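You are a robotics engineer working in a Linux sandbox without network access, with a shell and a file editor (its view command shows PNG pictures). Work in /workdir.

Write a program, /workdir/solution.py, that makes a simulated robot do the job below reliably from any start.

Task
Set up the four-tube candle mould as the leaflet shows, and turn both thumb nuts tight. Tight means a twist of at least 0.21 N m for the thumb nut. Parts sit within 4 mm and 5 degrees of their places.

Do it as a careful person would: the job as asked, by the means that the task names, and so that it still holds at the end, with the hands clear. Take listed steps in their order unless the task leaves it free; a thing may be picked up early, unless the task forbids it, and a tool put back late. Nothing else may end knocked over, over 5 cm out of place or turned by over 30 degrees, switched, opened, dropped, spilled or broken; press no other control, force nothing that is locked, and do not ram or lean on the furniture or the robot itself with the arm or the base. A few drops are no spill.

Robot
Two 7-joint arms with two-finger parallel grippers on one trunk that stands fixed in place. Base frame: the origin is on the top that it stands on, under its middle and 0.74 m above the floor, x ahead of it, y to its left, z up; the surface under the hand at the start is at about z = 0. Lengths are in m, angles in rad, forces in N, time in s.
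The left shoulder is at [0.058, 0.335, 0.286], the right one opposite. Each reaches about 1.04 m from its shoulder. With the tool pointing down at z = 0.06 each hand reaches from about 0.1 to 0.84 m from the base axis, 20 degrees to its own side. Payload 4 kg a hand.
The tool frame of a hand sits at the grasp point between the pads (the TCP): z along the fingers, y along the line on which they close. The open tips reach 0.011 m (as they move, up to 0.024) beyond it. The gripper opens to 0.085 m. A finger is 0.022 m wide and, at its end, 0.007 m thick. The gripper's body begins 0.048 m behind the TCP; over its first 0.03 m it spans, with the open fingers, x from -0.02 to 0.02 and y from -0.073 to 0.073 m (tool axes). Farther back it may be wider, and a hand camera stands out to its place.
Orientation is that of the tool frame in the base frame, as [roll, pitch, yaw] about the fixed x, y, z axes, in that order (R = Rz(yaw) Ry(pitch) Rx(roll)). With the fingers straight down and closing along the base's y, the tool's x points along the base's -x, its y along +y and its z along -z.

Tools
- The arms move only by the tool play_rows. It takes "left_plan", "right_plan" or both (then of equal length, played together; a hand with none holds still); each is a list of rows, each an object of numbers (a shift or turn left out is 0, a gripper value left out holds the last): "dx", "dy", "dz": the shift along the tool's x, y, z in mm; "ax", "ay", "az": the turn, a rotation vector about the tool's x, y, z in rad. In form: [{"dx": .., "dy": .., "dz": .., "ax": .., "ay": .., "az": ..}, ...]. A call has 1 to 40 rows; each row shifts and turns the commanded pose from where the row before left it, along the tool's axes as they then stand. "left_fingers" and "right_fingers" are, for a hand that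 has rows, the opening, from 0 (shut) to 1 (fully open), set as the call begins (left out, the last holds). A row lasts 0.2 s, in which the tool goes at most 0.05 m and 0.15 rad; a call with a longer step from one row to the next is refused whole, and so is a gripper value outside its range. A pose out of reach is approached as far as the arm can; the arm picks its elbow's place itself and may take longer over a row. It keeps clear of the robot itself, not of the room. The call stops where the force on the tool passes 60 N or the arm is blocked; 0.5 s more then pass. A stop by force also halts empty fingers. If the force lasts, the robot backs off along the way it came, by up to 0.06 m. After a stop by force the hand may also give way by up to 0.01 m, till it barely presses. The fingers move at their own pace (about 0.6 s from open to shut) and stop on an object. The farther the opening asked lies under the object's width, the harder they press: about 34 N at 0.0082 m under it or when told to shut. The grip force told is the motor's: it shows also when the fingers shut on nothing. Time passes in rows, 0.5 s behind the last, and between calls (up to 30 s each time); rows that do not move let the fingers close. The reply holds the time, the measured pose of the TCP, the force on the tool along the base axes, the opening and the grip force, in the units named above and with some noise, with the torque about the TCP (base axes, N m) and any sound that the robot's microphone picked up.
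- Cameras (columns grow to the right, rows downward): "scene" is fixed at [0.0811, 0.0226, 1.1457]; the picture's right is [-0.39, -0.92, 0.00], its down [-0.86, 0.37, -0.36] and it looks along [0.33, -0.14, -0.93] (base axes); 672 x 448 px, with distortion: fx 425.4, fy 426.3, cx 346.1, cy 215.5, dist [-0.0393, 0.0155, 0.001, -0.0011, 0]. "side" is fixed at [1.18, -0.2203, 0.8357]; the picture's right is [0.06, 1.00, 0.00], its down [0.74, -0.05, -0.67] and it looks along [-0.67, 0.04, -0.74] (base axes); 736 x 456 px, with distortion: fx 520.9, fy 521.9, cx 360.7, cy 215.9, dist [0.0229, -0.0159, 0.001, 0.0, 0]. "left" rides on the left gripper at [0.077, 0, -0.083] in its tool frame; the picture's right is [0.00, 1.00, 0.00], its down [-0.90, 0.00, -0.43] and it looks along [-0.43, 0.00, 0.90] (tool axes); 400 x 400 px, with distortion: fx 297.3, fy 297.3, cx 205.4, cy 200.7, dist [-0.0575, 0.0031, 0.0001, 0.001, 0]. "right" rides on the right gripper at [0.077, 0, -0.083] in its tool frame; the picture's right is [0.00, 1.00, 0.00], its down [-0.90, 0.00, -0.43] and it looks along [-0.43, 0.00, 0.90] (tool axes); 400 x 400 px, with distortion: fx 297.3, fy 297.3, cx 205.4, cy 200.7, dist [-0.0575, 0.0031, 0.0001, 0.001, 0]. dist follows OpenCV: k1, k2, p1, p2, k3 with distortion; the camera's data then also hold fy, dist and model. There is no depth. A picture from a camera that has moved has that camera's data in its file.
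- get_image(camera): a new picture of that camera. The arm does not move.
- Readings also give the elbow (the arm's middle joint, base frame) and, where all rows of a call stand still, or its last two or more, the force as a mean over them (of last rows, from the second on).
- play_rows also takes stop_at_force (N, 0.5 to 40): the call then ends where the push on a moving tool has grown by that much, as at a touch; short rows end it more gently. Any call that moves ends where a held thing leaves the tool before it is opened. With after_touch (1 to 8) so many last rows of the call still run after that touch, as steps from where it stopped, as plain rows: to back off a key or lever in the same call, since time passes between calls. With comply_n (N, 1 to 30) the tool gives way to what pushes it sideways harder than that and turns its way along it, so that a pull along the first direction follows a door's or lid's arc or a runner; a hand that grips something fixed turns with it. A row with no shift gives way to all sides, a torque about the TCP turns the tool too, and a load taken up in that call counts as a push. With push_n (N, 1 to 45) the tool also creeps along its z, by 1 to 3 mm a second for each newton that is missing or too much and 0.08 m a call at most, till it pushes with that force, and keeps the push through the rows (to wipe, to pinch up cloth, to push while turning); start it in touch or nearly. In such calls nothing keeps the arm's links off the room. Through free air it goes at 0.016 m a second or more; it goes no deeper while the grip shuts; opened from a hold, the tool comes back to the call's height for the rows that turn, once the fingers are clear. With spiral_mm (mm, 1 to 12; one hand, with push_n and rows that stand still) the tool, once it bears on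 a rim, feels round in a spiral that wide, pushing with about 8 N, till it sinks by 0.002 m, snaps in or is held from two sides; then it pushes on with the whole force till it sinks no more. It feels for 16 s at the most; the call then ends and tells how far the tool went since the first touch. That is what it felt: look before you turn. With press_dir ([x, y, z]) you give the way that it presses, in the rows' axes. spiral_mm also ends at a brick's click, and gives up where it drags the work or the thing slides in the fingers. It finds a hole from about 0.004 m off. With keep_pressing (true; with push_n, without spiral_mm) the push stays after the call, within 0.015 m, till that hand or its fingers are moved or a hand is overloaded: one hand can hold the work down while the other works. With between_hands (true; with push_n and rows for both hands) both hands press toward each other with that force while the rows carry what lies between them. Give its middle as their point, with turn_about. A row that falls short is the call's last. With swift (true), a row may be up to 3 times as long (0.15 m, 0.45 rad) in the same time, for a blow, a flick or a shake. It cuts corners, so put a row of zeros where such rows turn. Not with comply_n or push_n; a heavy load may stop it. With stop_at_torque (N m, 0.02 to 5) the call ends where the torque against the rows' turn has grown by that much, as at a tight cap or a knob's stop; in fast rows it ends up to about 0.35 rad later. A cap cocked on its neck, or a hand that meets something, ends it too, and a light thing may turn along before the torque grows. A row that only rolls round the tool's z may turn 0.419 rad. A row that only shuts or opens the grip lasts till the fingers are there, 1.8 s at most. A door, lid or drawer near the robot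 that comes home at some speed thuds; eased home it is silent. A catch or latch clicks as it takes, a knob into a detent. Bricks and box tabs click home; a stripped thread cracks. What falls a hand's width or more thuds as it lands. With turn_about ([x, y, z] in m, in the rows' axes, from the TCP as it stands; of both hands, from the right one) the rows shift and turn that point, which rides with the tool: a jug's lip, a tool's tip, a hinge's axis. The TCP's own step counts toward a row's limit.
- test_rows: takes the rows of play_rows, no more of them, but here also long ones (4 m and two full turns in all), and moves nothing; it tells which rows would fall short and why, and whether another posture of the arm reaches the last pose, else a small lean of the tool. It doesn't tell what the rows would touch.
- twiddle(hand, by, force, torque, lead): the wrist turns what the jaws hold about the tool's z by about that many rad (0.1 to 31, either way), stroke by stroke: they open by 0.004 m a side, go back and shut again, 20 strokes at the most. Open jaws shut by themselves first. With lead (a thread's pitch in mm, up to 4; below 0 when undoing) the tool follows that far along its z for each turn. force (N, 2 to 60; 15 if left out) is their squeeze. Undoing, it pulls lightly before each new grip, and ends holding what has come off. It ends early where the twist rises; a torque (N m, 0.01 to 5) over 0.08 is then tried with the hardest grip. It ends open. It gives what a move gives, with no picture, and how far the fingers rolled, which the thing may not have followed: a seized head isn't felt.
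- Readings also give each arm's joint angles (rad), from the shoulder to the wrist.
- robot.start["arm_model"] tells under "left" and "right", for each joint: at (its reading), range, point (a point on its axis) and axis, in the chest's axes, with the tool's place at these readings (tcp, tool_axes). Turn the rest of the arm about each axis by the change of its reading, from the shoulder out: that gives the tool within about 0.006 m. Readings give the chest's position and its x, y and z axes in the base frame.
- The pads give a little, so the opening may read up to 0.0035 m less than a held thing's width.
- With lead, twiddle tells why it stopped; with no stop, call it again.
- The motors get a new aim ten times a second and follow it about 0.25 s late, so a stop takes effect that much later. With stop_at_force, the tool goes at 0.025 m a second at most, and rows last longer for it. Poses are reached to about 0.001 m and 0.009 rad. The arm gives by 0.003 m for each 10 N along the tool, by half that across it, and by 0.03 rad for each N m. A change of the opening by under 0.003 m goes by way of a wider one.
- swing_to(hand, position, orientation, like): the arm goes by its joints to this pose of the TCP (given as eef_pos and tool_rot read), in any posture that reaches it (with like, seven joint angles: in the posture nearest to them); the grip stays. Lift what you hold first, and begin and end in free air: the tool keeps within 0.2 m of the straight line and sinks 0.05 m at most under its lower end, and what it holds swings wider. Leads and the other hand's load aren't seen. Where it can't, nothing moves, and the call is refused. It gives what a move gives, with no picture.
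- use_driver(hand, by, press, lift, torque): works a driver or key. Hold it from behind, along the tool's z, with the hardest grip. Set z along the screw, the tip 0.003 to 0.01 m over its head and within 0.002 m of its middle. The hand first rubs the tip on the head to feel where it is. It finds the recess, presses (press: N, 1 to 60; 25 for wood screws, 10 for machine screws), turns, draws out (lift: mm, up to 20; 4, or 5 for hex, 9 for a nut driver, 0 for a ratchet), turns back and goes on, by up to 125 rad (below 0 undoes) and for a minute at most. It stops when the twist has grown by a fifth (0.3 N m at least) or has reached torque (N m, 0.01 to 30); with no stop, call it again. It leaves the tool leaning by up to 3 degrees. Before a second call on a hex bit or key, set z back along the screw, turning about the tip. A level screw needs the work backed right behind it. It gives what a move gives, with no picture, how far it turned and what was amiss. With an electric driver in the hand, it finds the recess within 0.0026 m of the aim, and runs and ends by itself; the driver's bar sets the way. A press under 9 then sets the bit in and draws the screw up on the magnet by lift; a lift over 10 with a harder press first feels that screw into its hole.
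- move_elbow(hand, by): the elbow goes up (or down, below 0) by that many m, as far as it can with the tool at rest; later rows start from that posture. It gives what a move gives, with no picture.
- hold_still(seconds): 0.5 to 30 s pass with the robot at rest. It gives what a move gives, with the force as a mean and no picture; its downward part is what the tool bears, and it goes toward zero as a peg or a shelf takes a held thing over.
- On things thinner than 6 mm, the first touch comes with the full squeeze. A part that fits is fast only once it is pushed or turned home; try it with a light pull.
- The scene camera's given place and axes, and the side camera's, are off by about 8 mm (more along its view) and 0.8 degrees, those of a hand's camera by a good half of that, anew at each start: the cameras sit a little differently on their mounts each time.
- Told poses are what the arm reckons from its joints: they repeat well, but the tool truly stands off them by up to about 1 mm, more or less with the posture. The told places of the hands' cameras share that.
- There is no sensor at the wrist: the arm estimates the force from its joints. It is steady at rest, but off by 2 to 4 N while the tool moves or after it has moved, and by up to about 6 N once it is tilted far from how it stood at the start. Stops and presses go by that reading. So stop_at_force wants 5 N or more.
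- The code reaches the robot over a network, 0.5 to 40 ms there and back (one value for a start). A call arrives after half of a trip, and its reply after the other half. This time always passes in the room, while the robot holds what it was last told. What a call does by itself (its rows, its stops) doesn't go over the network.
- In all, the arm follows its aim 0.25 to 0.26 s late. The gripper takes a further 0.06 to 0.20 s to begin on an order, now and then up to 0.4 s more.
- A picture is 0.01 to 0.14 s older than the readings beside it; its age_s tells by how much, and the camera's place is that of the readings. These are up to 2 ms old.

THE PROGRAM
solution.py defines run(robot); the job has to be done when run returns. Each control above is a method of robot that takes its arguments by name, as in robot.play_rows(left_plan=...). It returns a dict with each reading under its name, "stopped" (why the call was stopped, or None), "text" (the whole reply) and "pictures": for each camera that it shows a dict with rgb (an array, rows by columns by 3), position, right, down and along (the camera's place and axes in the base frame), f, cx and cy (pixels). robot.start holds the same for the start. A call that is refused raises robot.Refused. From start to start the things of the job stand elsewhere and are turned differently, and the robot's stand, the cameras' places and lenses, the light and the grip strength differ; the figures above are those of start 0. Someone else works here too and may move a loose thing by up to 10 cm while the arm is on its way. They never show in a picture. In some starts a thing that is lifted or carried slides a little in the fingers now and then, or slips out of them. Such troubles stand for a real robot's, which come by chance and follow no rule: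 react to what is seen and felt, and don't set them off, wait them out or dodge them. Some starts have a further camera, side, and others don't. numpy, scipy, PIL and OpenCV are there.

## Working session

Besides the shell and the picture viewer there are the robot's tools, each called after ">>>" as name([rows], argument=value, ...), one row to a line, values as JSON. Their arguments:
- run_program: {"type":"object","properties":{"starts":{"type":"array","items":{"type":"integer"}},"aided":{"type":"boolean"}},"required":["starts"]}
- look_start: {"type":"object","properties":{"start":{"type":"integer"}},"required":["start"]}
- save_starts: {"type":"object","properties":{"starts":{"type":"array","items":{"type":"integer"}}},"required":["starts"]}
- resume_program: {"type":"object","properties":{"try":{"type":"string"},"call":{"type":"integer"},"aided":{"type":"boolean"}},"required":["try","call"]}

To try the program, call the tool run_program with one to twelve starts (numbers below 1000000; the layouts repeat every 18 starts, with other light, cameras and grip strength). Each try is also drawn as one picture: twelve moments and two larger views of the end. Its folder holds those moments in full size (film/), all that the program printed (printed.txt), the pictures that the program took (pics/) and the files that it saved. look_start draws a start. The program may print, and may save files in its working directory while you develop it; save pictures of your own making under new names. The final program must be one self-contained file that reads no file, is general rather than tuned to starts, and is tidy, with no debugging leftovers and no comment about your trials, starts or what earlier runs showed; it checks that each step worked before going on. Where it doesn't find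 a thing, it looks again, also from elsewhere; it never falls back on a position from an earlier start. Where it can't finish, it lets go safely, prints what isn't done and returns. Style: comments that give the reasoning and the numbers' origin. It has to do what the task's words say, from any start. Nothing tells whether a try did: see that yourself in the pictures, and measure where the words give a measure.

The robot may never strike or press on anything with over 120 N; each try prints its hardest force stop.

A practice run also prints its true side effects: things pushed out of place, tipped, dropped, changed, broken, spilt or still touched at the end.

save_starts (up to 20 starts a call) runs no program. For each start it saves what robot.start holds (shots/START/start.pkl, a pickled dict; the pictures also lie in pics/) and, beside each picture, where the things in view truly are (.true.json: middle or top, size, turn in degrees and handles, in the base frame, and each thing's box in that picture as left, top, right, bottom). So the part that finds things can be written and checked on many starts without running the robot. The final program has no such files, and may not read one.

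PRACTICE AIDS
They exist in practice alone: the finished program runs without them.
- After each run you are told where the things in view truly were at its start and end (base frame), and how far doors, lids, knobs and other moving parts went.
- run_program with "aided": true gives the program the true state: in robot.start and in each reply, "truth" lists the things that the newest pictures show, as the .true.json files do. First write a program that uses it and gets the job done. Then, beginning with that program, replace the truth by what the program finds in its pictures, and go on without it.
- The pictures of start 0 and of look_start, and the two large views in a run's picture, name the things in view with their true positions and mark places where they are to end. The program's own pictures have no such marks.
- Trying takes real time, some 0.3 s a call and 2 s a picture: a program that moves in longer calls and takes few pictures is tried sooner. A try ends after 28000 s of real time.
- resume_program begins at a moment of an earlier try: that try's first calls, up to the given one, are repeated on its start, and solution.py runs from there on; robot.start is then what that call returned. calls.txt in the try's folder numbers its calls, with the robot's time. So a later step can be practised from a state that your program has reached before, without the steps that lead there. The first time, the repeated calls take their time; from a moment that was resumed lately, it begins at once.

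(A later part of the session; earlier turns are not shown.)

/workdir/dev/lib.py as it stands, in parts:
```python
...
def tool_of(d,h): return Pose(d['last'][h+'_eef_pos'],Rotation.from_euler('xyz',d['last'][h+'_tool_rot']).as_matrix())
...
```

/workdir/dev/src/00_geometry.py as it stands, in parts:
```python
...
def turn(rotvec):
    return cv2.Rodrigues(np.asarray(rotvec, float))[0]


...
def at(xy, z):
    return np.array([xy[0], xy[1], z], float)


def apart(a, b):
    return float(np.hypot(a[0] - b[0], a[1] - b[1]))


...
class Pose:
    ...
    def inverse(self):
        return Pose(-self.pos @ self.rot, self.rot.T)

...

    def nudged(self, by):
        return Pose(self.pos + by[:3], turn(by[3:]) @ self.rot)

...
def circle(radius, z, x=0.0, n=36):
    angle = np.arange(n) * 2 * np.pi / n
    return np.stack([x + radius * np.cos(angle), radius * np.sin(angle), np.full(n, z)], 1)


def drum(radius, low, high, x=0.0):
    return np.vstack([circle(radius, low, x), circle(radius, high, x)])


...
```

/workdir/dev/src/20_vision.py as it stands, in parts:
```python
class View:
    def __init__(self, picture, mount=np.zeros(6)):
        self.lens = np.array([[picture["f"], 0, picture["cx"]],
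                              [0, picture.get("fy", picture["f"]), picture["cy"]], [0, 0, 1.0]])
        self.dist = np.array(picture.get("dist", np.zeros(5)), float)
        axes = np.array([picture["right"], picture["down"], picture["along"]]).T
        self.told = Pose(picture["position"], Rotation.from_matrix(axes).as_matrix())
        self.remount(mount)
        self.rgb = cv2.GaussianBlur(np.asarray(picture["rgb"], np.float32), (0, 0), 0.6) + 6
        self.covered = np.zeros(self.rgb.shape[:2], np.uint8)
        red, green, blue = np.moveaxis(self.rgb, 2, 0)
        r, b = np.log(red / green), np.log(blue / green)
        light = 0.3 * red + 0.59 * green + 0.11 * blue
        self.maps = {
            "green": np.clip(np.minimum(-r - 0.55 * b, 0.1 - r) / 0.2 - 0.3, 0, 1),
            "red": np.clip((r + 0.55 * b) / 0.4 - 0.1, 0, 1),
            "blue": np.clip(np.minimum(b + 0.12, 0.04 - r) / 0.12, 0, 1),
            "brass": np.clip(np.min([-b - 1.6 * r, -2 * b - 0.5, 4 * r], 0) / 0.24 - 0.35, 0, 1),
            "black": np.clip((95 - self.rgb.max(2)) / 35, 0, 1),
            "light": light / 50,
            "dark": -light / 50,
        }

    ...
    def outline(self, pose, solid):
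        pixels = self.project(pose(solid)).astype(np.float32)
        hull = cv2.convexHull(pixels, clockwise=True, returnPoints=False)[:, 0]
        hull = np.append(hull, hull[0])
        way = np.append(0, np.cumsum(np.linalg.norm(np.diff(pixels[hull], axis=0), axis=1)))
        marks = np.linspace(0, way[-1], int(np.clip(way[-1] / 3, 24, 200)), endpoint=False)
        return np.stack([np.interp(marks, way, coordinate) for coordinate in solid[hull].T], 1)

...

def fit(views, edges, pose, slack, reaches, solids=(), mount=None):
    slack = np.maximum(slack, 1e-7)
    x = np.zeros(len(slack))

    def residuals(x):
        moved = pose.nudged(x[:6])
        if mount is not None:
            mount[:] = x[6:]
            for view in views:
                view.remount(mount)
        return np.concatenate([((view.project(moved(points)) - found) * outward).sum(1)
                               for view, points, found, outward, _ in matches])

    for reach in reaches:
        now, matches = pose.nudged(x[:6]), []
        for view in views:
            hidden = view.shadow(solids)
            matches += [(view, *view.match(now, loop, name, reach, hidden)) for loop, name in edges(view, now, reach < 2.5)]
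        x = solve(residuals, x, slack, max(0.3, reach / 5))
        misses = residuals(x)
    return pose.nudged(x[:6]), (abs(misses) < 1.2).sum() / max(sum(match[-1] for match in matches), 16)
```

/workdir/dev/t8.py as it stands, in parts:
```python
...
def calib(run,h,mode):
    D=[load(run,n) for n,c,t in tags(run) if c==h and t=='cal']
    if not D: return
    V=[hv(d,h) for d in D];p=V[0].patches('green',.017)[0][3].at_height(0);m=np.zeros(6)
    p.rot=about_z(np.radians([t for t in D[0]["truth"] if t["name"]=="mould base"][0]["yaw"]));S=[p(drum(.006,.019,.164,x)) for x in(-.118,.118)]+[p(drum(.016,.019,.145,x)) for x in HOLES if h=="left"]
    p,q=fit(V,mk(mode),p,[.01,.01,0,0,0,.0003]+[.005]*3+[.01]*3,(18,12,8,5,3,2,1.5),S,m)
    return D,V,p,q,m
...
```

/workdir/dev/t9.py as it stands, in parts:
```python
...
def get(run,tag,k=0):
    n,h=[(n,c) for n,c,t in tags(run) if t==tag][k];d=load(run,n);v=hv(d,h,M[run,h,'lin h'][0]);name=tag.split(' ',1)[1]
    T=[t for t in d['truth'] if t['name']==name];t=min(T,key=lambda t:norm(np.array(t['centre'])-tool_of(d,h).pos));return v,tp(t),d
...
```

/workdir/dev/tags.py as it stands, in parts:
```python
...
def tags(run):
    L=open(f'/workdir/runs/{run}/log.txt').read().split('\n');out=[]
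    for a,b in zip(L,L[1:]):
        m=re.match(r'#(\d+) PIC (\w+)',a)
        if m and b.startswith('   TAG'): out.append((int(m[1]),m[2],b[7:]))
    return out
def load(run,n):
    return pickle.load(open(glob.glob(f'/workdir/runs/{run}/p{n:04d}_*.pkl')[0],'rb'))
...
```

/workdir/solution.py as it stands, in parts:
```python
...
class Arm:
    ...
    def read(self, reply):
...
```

View /workdir/dev/a.png

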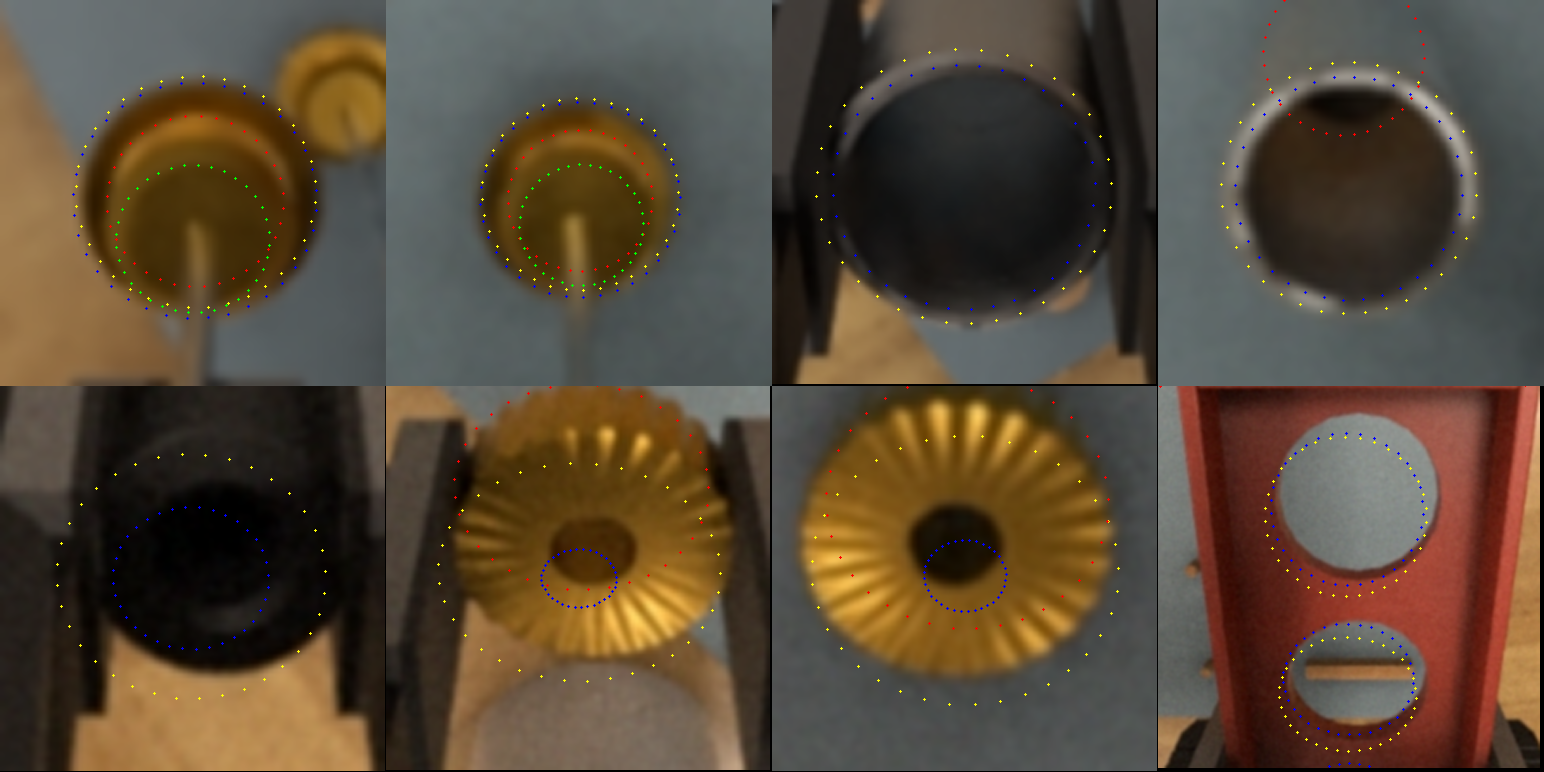

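```bash
cd /workdir/dev; export OMP_NUM_THREADS=1; python3 - <<'EOF'
s=open('t8.py').read()
s=s.replace("    p.rot=about_z","    p.pos=at([t for t in D[0]['truth'] if t['name']=='mould base'][0]['centre'],0);p.rot=about_z").replace("(18,12,8,5,3,2,1.5)","(18,12,8,5,5,3,3,2,1.5)")
open('t8.py','w').write(s)
s=open('src/00_geometry.py').read()
s=s.replace("""    def nudged(self, by):
        return Pose(self.pos + by[:3], turn(by[3:]) @ self.rot)""","""    def nudged(self, by, pivot=0.0):
        rot = turn(by[3:6]) @ self.rot
        return Pose(self.pos + by[:3] + (self.axis - rot[:, 2]) * pivot, rot)""")
open('src/00_geometry.py','w').write(s)
s=open('src/20_vision.py').read()
s=s.replace("solids=(), mount=None","solids=(), pivot=0.0, mount=None").replace("nudged(x[:6])","nudged(x, pivot)")
s=s.replace('''            "light": light''','''            "greener": (green - red) / 40,
            "redder": (red - green) / 60,
            "light": light''')
open('src/20_vision.py','w').write(s)
EOF
python3 t8.py | grep 'l lin'
cat > t10.py <<'EOF'
from t9 import *
runs=['011_start%d'%s for s in(0,1,3,8,16)]
for run in runs[:3]:
  for h in('left','right'):
    D=[load(run,n) for n,c,t in tags(run) if c==h];E=np.array([d['pic']['position']-tool_of(d,h)([.077,0,-.0827]) for d in D])*1e3
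    print(run,h,E.mean(0),E.std(0))
def inv(v,k):
    v.maps['not '+k]=-v.maps[k];return 'not '+k
def aperture(v,p,x):
    # the rim of a hole in a thick plate: the top edge on the near side, the bottom edge on the far side
    c=circle(.0146,0,x);eye=p.inverse()(v.camera.pos);c[:,2]=.006*(((eye-c)*(c-[x,0,0]))[:,:2].sum(1)>0);return c
PLUG=np.vstack([drum(.0145,.010,.014),circle(.0095,.026)])
E={'wick pin':lambda v,p,f:[(v.outline(p,PLUG),'brass')],
 'mould tube':lambda v,p,f:[(circle(.012,.12),'dark')]+[(circle(.0135,.12),'light')]*f,
 'spacer sleeve':lambda v,p,f:[(v.outline(p,drum(.0095,0,.117)),'dark' if f else 'black')],
 'thumb nut':lambda v,p,f:[(v.outline(p,drum(.0147,0,.015)),'brass')]+[(circle(.0044,.015),'dark')]*f,
 'top plate':lambda v,p,f:[(aperture(v,p,x),inv(v,'red')) for x in HOLES]}
PIV={'wick pin':.012,'mould tube':.12,'spacer sleeve':.1,'thumb nut':.01,'top plate':0}
for name in E:
  for w in('hover','close','held','over','low','placed'):
    R=[];R2=[]
    for run in runs:
      for k in range(sum(t==w+' '+name for n,c,t in tags(run))):
        v,p,d=get(run,w+' '+name,k)
        if apart(p.pos,v.camera.pos)>.1:continue
        ya=.05*(name=='top plate')
        q,s=fit([v],E[name],p,[.005,.005,.02,0,0,ya],(4,3,2,1.5));R.append([*(v.camera.rot.T@(q.pos-p.pos))*1e3,s])
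        q,s=fit([v],E[name],p,[.005,.005,0,0,0,ya],(4,3,2,1.5));R2.append(apart(q.pos,p.pos)*1e3)
    R=np.array(R);print(name,w,len(R),'cam xyz mean',R.mean(0)[:3],'sd',R.std(0)[:3],'q',np.percentile(R[:,3],[0,50]),'z fixed',np.percentile(R2,[50,100]))
EOF
python3 t10.py
```

```text
011_start0 left [ 0.64  0.15 -0.08] [0.19 0.21 0.16]
011_start0 right [ 0.02 -0.07 -0.03] [0.15 0.16 0.19]
011_start1 left [-0.2   0.71 -0.08] [0.19 0.19 0.17]
011_start1 right [-0.15  0.06  0.05] [0.16 0.2  0.21]
011_start3 left [-0.66  0.22  0.01] [0.16 0.24 0.17]
011_start3 right [-0.26  0.01  0.01] [0.18 0.16 0.16]
wick pin hover 20 cam xyz mean [-0.13 -1.81 28.38] sd [0.45 0.48 9.31] q [0.92 0.93] z fixed [1.28 2.93]
wick pin close 20 cam xyz mean [-0.12 -0.87 24.29] sd [0.53 0.53 7.05] q [0.9  0.93] z fixed [1.4 2.6]
wick pin held 20 cam xyz mean [-0.1   0.42 17.06] sd [0.42 0.74 5.73] q [0.81 0.92] z fixed [1.23 2.44]
wick pin over 20 cam xyz mean [-0.18 -0.06  2.17] sd [0.47 0.36 1.41] q [0.82 0.95] z fixed [0.57 1.05]
wick pin low 20 cam xyz mean [-0.04  0.1  -1.78] sd [0.54 0.5  1.12] q [0.87 0.96] z fixed [0.61 1.34]
wick pin placed 20 cam xyz mean [ 0.05  0.03 -4.66] sd [0.53 0.35 2.03] q [0.97 1.  ] z fixed [0.62 1.19]
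mould tube hover 20 cam xyz mean [0.02 0.45 3.86] sd [0.51 0.39 1.8 ] q [0.64 0.82] z fixed [0.64 1.12]
mould tube close 20 cam xyz mean [0.   0.79 2.03] sd [0.55 0.64 2.02] q [0.64 0.76] z fixed [0.86 1.54]
mould tube held 20 cam xyz mean [-0.35  0.01 -1.57] sd [0.69 1.21 2.53] q [0.39 0.52] z fixed [0.96 2.17]
mould tube over 20 cam xyz mean [-0.09  0.3  -1.08] sd [0.58 1.09 3.31] q [0.44 0.58] z fixed [0.99 2.68]
mould tube low 20 cam xyz mean [-0.3   0.98  0.94] sd [0.74 0.9  2.26] q [0.39 0.69] z fixed [0.94 2.32]
mould tube placed 20 cam xyz mean [-0.25  0.49  3.6 ] sd [0.61 0.52 1.23] q [0.9  0.99] z fixed [0.64 1.76]
spacer sleeve hover 10 cam xyz mean [-0.09 -0.5   2.99] sd [0.84 1.13 1.92] q [0.97 1.  ] z fixed [1.4  3.12]
spacer sleeve close 10 cam xyz mean [ 0.03 -0.32  1.83] sd [0.87 1.46 0.79] q [0.98 1.  ] z fixed [1.46 3.68]
spacer sleeve held 10 cam xyz mean [-0.09 -0.57  1.67] sd [1.12 1.87 2.78] q [0.73 0.92] z fixed [2.03 3.93]
spacer sleeve over 10 cam xyz mean [-0.08 -0.22 -0.  ] sd [0.77 1.35 2.08] q [0.75 0.96] z fixed [1.78 3.02]
spacer sleeve low 10 cam xyz mean [ 0.24 -0.23 -0.13] sd [0.79 1.32 1.82] q [0.79 0.98] z fixed [1.39 2.94]
spacer sleeve placed 10 cam xyz mean [-0.16 -0.29  2.71] sd [1.03 1.19 1.01] q [0.6  0.79] z fixed [1.5  2.22]
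thumb nut hover 5 cam xyz mean [-0.15 -1.88  4.31] sd [0.99 2.79 8.81] q [0.91 0.97] z fixed [2.19 2.68]
thumb nut close 5 cam xyz mean [-0.01 -1.41 -1.81] sd [0.56 1.81 2.27] q [0.73 0.76] z fixed [2.58 3.44]
thumb nut held 4 cam xyz mean [ 0.27  2.1  10.52] sd [0.78 2.24 2.09] q [0.51 0.58] z fixed [1.94 2.19]
thumb nut over 4 cam xyz mean [ 0.16  2.24 10.43] sd [1.03 1.87 1.04] q [0.49 0.49] z fixed [1.39 2.03]
thumb nut low 4 cam xyz mean [0.2  1.54 8.12] sd [0.98 0.36 5.24] q [0.4  0.51] z fixed [1.91 2.65]
thumb nut placed 4 cam xyz mean [-0.22 -0.49  4.28] sd [0.75 1.15 7.33] q [0.48 0.7 ] z fixed [2.16 2.65]
top plate hover 5 cam xyz mean [-0.69 -0.65  1.19] sd [0.73 1.33 0.61] q [0.92 0.94] z fixed [1.68 2.3 ]
top plate close 5 cam xyz mean [-0.41 -0.54 -0.83] sd [0.97 2.2  0.58] q [0.78 0.8 ] z fixed [2.23 3.95]
top plate held 5 cam xyz mean [ 0.39 -1.01 -2.56] sd [0.97 1.96 0.77] q [0.69 0.76] z fixed [2.21 4.09]
top plate over 5 cam xyz mean [ 0.19 -0.3  -2.97] sd [1.11 1.4  0.96] q [0.54 0.69] z fixed [1.8  3.03]
top plate low 5 cam xyz mean [ 0.44 -0.26 -2.79] sd [1.36 1.38 1.21] q [0.49 0.62] z fixed [2.42 3.27]
top plate placed 5 cam xyz mean [ 0.09  0.81 -4.2 ] sd [0.86 0.95 2.07] q [0.67 0.74] z fixed [1.57 1.95]Traceback (most recent call last):
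  File "/workdir/dev/t8.py", line 29, in <module>
    r=calib(run,h,mode)
  File "/workdir/dev/t8.py", line 22, in calib
    p,q=fit(V,mk(mode),p,[.01,.01,0,0,0,.0003]+[.005]*3+[.01]*3,(18,12,8,5,5,3,3,2,1.5),S,m)
        ~~~^^^^^^^^^^^^^^^^^^^^^^^^^^^^^^^^^^^^^^^^^^^^^^^^^^^^^^^^^^^^^^^^^^^^^^^^^^^^^^^^^
  File "/workdir/dev/src/20_vision.py", line 130, in fit
    now, matches = pose.nudged(x, pivot), []
                   ~~~~~~~~~~~^^^^^^^^^^
  File "/workdir/dev/src/00_geometry.py", line 70, in nudged
    return Pose(self.pos + by[:3] + (self.axis - rot[:, 2]) * pivot, rot)
                                    ~~~~~~~~~~~~~~~~~~~~~~~~^~~~~~~
ValueError: operands could not be broadcast together with shapes (3,) (6,) 
```

```bash
cd /workdir && ls -la . dev dev/src && cat dev/src/00_geometry.py dev/src/20_vision.py
```

```text
.:
total 44
drwxr-xr-x  7 agent agent  4096 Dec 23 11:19 .
drwxr-xr-x 22 root  root   4096 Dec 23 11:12 ..
drwxr-xr-x  3 agent agent  4096 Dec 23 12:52 dev
drwxr-xr-x  2 agent agent  4096 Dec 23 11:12 pics
drwxr-xr-x 34 agent agent  4096 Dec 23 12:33 runs
drwxr-xr-x 40 agent agent  4096 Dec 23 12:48 shots
-rw-r--r--  1 agent agent 14507 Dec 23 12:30 solution.py
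drwxr-xr-x  3 agent agent  4096 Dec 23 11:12 start0

dev:
total 11908
drwxr-xr-x 3 agent agent    4096 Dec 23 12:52 .
drwxr-xr-x 7 agent agent    4096 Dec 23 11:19 ..
-rw-r--r-- 1 agent agent 1035187 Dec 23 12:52 a.png
-rw-r--r-- 1 agent agent 1718382 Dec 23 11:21 b.png
-rw-r--r-- 1 agent agent    6663 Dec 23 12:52 cal11.pkl
-rw-r--r-- 1 agent agent    6318 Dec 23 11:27 cal4.pkl
-rw-r--r-- 1 agent agent    3635 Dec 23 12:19 devlog.py
-rw-r--r-- 1 agent agent    1727 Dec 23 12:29 ev.py
-rw-r--r-- 1 agent agent     603 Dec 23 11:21 grid.py
-rw-r--r-- 1 agent agent     457 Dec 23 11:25 kin.py
-rw-r--r-- 1 agent agent 1436793 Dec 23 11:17 leaf.png
-rwxr-xr-x 1 agent agent     312 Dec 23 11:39 lg
-rw-r--r-- 1 agent agent    1363 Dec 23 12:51 lib.py
-rw-r--r-- 1 agent agent    4708 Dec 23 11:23 lib0.py
-rw-r--r-- 1 agent agent 2613848 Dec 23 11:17 m0.png
-rw-r--r-- 1 agent agent 2697640 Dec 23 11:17 m1.png
-rw-r--r-- 1 agent agent 2499853 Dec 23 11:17 m2.png
-rw-r--r-- 1 agent agent     288 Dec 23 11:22 m6.npy
-rw-r--r-- 1 agent agent     767 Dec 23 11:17 mont.py
-rw-r--r-- 1 agent agent    5653 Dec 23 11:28 old_motion.py
-rw-r--r-- 1 agent agent     885 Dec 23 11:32 pg.py
drwxr-xr-x 2 agent agent    4096 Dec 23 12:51 src
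-rw-r--r-- 1 agent agent     595 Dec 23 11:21 t1.py
-rw-r--r-- 1 agent agent    1806 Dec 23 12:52 t10.py
-rw-r--r-- 1 agent agent    1950 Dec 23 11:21 t2.py
-rw-r--r-- 1 agent agent     752 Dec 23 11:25 t3.py
-rw-r--r-- 1 agent agent    2933 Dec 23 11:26 t4.py
-rw-r--r-- 1 agent agent     831 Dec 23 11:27 t5.py
-rw-r--r-- 1 agent agent    1161 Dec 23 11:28 t6.py
-rw-r--r-- 1 agent agent    2383 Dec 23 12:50 t7.py
-rw-r--r-- 1 agent agent    2312 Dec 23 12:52 t8.py
-rw-r--r-- 1 agent agent    1314 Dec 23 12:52 t9.py
-rw-r--r-- 1 agent agent     704 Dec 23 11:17 tab.py
-rw-r--r-- 1 agent agent     598 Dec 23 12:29 tags.py
-rw-r--r-- 1 agent agent    3243 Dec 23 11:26 vis0.py
-rw-r--r-- 1 agent agent    2061 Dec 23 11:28 x1.py
-rw-r--r-- 1 agent agent    2509 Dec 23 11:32 x2.py
-rw-r--r-- 1 agent agent    1436 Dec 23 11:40 x3.py
-rw-r--r-- 1 agent agent    1351 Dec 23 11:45 x4.py
-rw-r--r-- 1 agent agent     584 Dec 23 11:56 x5.py
-rw-r--r-- 1 agent agent     896 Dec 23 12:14 x6.py
-rw-r--r-- 1 agent agent    4727 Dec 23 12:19 x7.py
-rw-r--r-- 1 agent agent    4924 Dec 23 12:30 x8.py
-rw-r--r-- 1 agent agent     295 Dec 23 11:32 xc.py

dev/src:
total 20
drwxr-xr-x 2 agent agent 4096 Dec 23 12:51 .
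drwxr-xr-x 3 agent agent 4096 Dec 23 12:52 ..
-rw-r--r-- 1 agent agent 2167 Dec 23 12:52 00_geometry.py
-rw-r--r-- 1 agent agent 7078 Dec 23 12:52 20_vision.py
import cv2
import numpy as np
from scipy.spatial.transform import Rotation

UP = np.array([0.0, 0.0, 1.0])


def turn(rotvec):
    return cv2.Rodrigues(np.asarray(rotvec, float))[0]


def turn_of(matrix):
    return Rotation.from_matrix(matrix).as_rotvec()


def about_z(angle):
    return turn(UP * angle)


def heading(vector):
    return float(np.arctan2(vector[1], vector[0]))


def wrap(angle, period=2 * np.pi):
    return (angle + period / 2) % period - period / 2


def norm(vector):
    return float(np.linalg.norm(vector))


def unit(vector):
    return vector / (np.linalg.norm(vector, axis=-1, keepdims=True) + 1e-12)


def at(xy, z):
    return np.array([xy[0], xy[1], z], float)


def apart(a, b):
    return float(np.hypot(a[0] - b[0], a[1] - b[1]))


def onto(a, b):
    axis = np.cross(a, b)
    return turn(unit(axis) * np.arctan2(norm(axis), a @ b))


class Pose:
    def __init__(self, pos, rot=np.eye(3)):
        self.pos, self.rot = np.array(pos, float), rot

    def __call__(self, points):
        return np.asarray(points) @ self.rot.T + self.pos

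    def __matmul__(self, other):
        return Pose(self(other.pos), self.rot @ other.rot)

    def inverse(self):
        return Pose(-self.pos @ self.rot, self.rot.T)

    def shifted(self, by):
        return Pose(self.pos + by, self.rot)

    def at_height(self, z):
        return Pose(at(self.pos, z), self.rot)

    def nudged(self, by, pivot=0.0):
        rot = turn(by[3:6]) @ self.rot
        return Pose(self.pos + by[:3] + (self.axis - rot[:, 2]) * pivot, rot)

    @property
    def axis(self):
        return self.rot[:, 2]

    @property
    def tilt(self):
        return float(np.arccos(np.clip(self.rot[2, 2], -1, 1)))

    @property
    def yaw(self):
        return heading(self.rot[:, 0])


def circle(radius, z, x=0.0, n=36):
    angle = np.arange(n) * 2 * np.pi / n
    return np.stack([x + radius * np.cos(angle), radius * np.sin(angle), np.full(n, z)], 1)


def drum(radius, low, high, x=0.0):
    return np.vstack([circle(radius, low, x), circle(radius, high, x)])


def box(xs, ys, zs):
    return np.array([[x, y, z] for x in xs for y in ys for z in zs], float)


class View:
    def __init__(self, picture, mount=np.zeros(6)):
        self.lens = np.array([[picture["f"], 0, picture["cx"]],
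                              [0, picture.get("fy", picture["f"]), picture["cy"]], [0, 0, 1.0]])
        self.dist = np.array(picture.get("dist", np.zeros(5)), float)
        axes = np.array([picture["right"], picture["down"], picture["along"]]).T
        self.told = Pose(picture["position"], Rotation.from_matrix(axes).as_matrix())
        self.remount(mount)
        self.rgb = cv2.GaussianBlur(np.asarray(picture["rgb"], np.float32), (0, 0), 0.6) + 6
        self.covered = np.zeros(self.rgb.shape[:2], np.uint8)
        red, green, blue = np.moveaxis(self.rgb, 2, 0)
        r, b = np.log(red / green), np.log(blue / green)
        light = 0.3 * red + 0.59 * green + 0.11 * blue
        self.maps = {
            "green": np.clip(np.minimum(-r - 0.55 * b, 0.1 - r) / 0.2 - 0.3, 0, 1),
            "red": np.clip((r + 0.55 * b) / 0.4 - 0.1, 0, 1),
            "blue": np.clip(np.minimum(b + 0.12, 0.04 - r) / 0.12, 0, 1),
            "brass": np.clip(np.min([-b - 1.6 * r, -2 * b - 0.5, 4 * r], 0) / 0.24 - 0.35, 0, 1),
            "black": np.clip((95 - self.rgb.max(2)) / 35, 0, 1),
            "greener": (green - red) / 40,
            "redder": (red - green) / 60,
            "light": light / 50,
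            "dark": -light / 50,
        }

    def remount(self, mount):
        self.camera = self.told @ Pose(mount[:3], turn(mount[3:]))
        return self

    def project(self, points):
        local = (np.asarray(points) - self.camera.pos) @ self.camera.rot
        depth = np.maximum(local[..., 2], 1e-3)
        x, y = local[..., 0] / depth, local[..., 1] / depth
        k1, k2, p1, p2, k3 = self.dist
        rr = np.minimum(x * x + y * y, 1.5)
        gain = 1 + rr * (k1 + rr * (k2 + rr * k3)) + 2 * np.clip(p1 * y + p2 * x, -0.01, 0.01)
        return np.stack([x * gain + p2 * rr, y * gain + p1 * rr], -1) * np.diag(self.lens)[:2] + self.lens[:2, 2]

    def ray(self, pixels):
        pixels = np.asarray(pixels, float)
        flat = cv2.undistortPoints(pixels.reshape(-1, 1, 2), self.lens, self.dist).reshape(pixels.shape)
        return unit(np.concatenate([flat, np.ones_like(flat[..., :1])], -1) @ self.camera.rot.T)

    def on_level(self, pixels, z):
        ray = self.ray(pixels)
        return self.camera.pos + ray * (z - self.camera.pos[2]) / np.minimum(ray[..., 2:], -0.05)

    def sample(self, image, pixels):
        grid = np.asarray(pixels, np.float32)
        flat = grid.reshape(-1, grid.shape[-2], 2)
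        values = cv2.remap(image, flat, None, cv2.INTER_LINEAR, borderMode=cv2.BORDER_REPLICATE)
        return values.reshape(grid.shape[:-1] + image.shape[2:])

    def shadow(self, solids):
        mask = np.zeros_like(self.covered)
        for solid in solids:
            hull = cv2.convexHull(np.clip(self.project(solid), -8000, 8000).round().astype(np.int32))
            cv2.fillConvexPoly(mask, hull, 1)
        return cv2.dilate(mask, np.ones((5, 5), np.uint8))

    def shows(self, pixels, hidden=0):
        height, width = self.covered.shape
        u, v = np.moveaxis(np.asarray(pixels).round().astype(int), -1, 0)
        inside = (u > 2) & (u < width - 3) & (v > 2) & (v < height - 3)
        return inside & ((self.covered | hidden)[v.clip(0, height - 1), u.clip(0, width - 1)] == 0)

    def outline(self, pose, solid):
        pixels = self.project(pose(solid)).astype(np.float32)
        hull = cv2.convexHull(pixels, clockwise=True, returnPoints=False)[:, 0]
        hull = np.append(hull, hull[0])
        way = np.append(0, np.cumsum(np.linalg.norm(np.diff(pixels[hull], axis=0), axis=1)))
        marks = np.linspace(0, way[-1], int(np.clip(way[-1] / 3, 24, 200)), endpoint=False)
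        return np.stack([np.interp(marks, way, coordinate) for coordinate in solid[hull].T], 1)

    def match(self, pose, loop, name, reach, hidden=0):
        pixels = self.project(pose(loop))
        along = unit(np.roll(pixels, -1, 0) - np.roll(pixels, 1, 0))
        outward = np.stack([-along[:, 1], along[:, 0]], 1)
        steps = np.arange(-reach - 1.5, reach + 1.6, 0.25)
        profile = self.sample(self.maps[name], pixels[:, None] + outward[:, None] * steps[:, None])
        fall, steps = profile[:, :-8] - profile[:, 8:], steps[4:-4]
        rows, best = np.arange(len(loop)), fall[:, 2:-2].argmax(1) + 2
        before, peak, after = fall[rows, best - 2], fall[rows, best], fall[rows, best + 2]
        offset = steps[best] + np.clip(0.25 * (before - after) / np.minimum(before + after - 2 * peak, -1e-6), -0.5, 0.5)
        shown = self.shows(pixels, hidden)
        good = shown & (peak > 0.15)
        return loop[good], (pixels + outward * offset[:, None])[good], outward[good], int(shown.sum())

    def patches(self, name, z):
        mask = ((self.maps[name] > 0.5) & (self.covered == 0)).astype(np.uint8)
        mask = cv2.morphologyEx(mask, cv2.MORPH_CLOSE, np.ones((3, 3), np.uint8))
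        found = []
        for contour in cv2.findContours(mask, cv2.RETR_EXTERNAL, cv2.CHAIN_APPROX_NONE)[0]:
            if len(contour) >= 10:
                flat = self.on_level(contour[:, 0], z)[:, :2].astype(np.float32)
                middle, (length, width), angle = cv2.minAreaRect(flat)
                if length < width:
                    length, width, angle = width, length, angle + 90
                found.append((cv2.contourArea(flat), length, width, Pose(at(middle, z), about_z(np.radians(angle)))))
        return sorted(found, key=lambda patch: -patch[0])


def solve(residuals, x, slack, scale):
    for _ in range(2):
        now = residuals(x)
        jacobian = np.stack([(residuals(x + step) - now) * 1e3 for step in np.diag(slack) * 1e-3], 1)
        change = np.zeros(len(x))
        for _ in range(5):
            weight = 1 / (scale ** 2 + (now + jacobian @ change) ** 2 / 4)
            normal = jacobian.T @ (jacobian * weight[:, None]) + np.eye(len(x))
            change = -np.linalg.solve(normal, jacobian.T @ (weight * now) + x / slack)
        x = x + change * slack
    return x


def fit(views, edges, pose, slack, reaches, solids=(), pivot=0.0, mount=None):
    slack = np.maximum(slack, 1e-7)
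    x = np.zeros(len(slack))

    def residuals(x):
        moved = pose.nudged(x, pivot)
        if mount is not None:
            mount[:] = x[6:]
            for view in views:
                view.remount(mount)
        return np.concatenate([((view.project(moved(points)) - found) * outward).sum(1)
                               for view, points, found, outward, _ in matches])

    for reach in reaches:
        now, matches = pose.nudged(x, pivot), []
        for view in views:
            hidden = view.shadow(solids)
            matches += [(view, *view.match(now, loop, name, reach, hidden)) for loop, name in edges(view, now, reach < 2.5)]
        x = solve(residuals, x, slack, max(0.3, reach / 5))
        misses = residuals(x)
    return pose.nudged(x, pivot), (abs(misses) < 1.2).sum() / max(sum(match[-1] for match in matches), 16)
```

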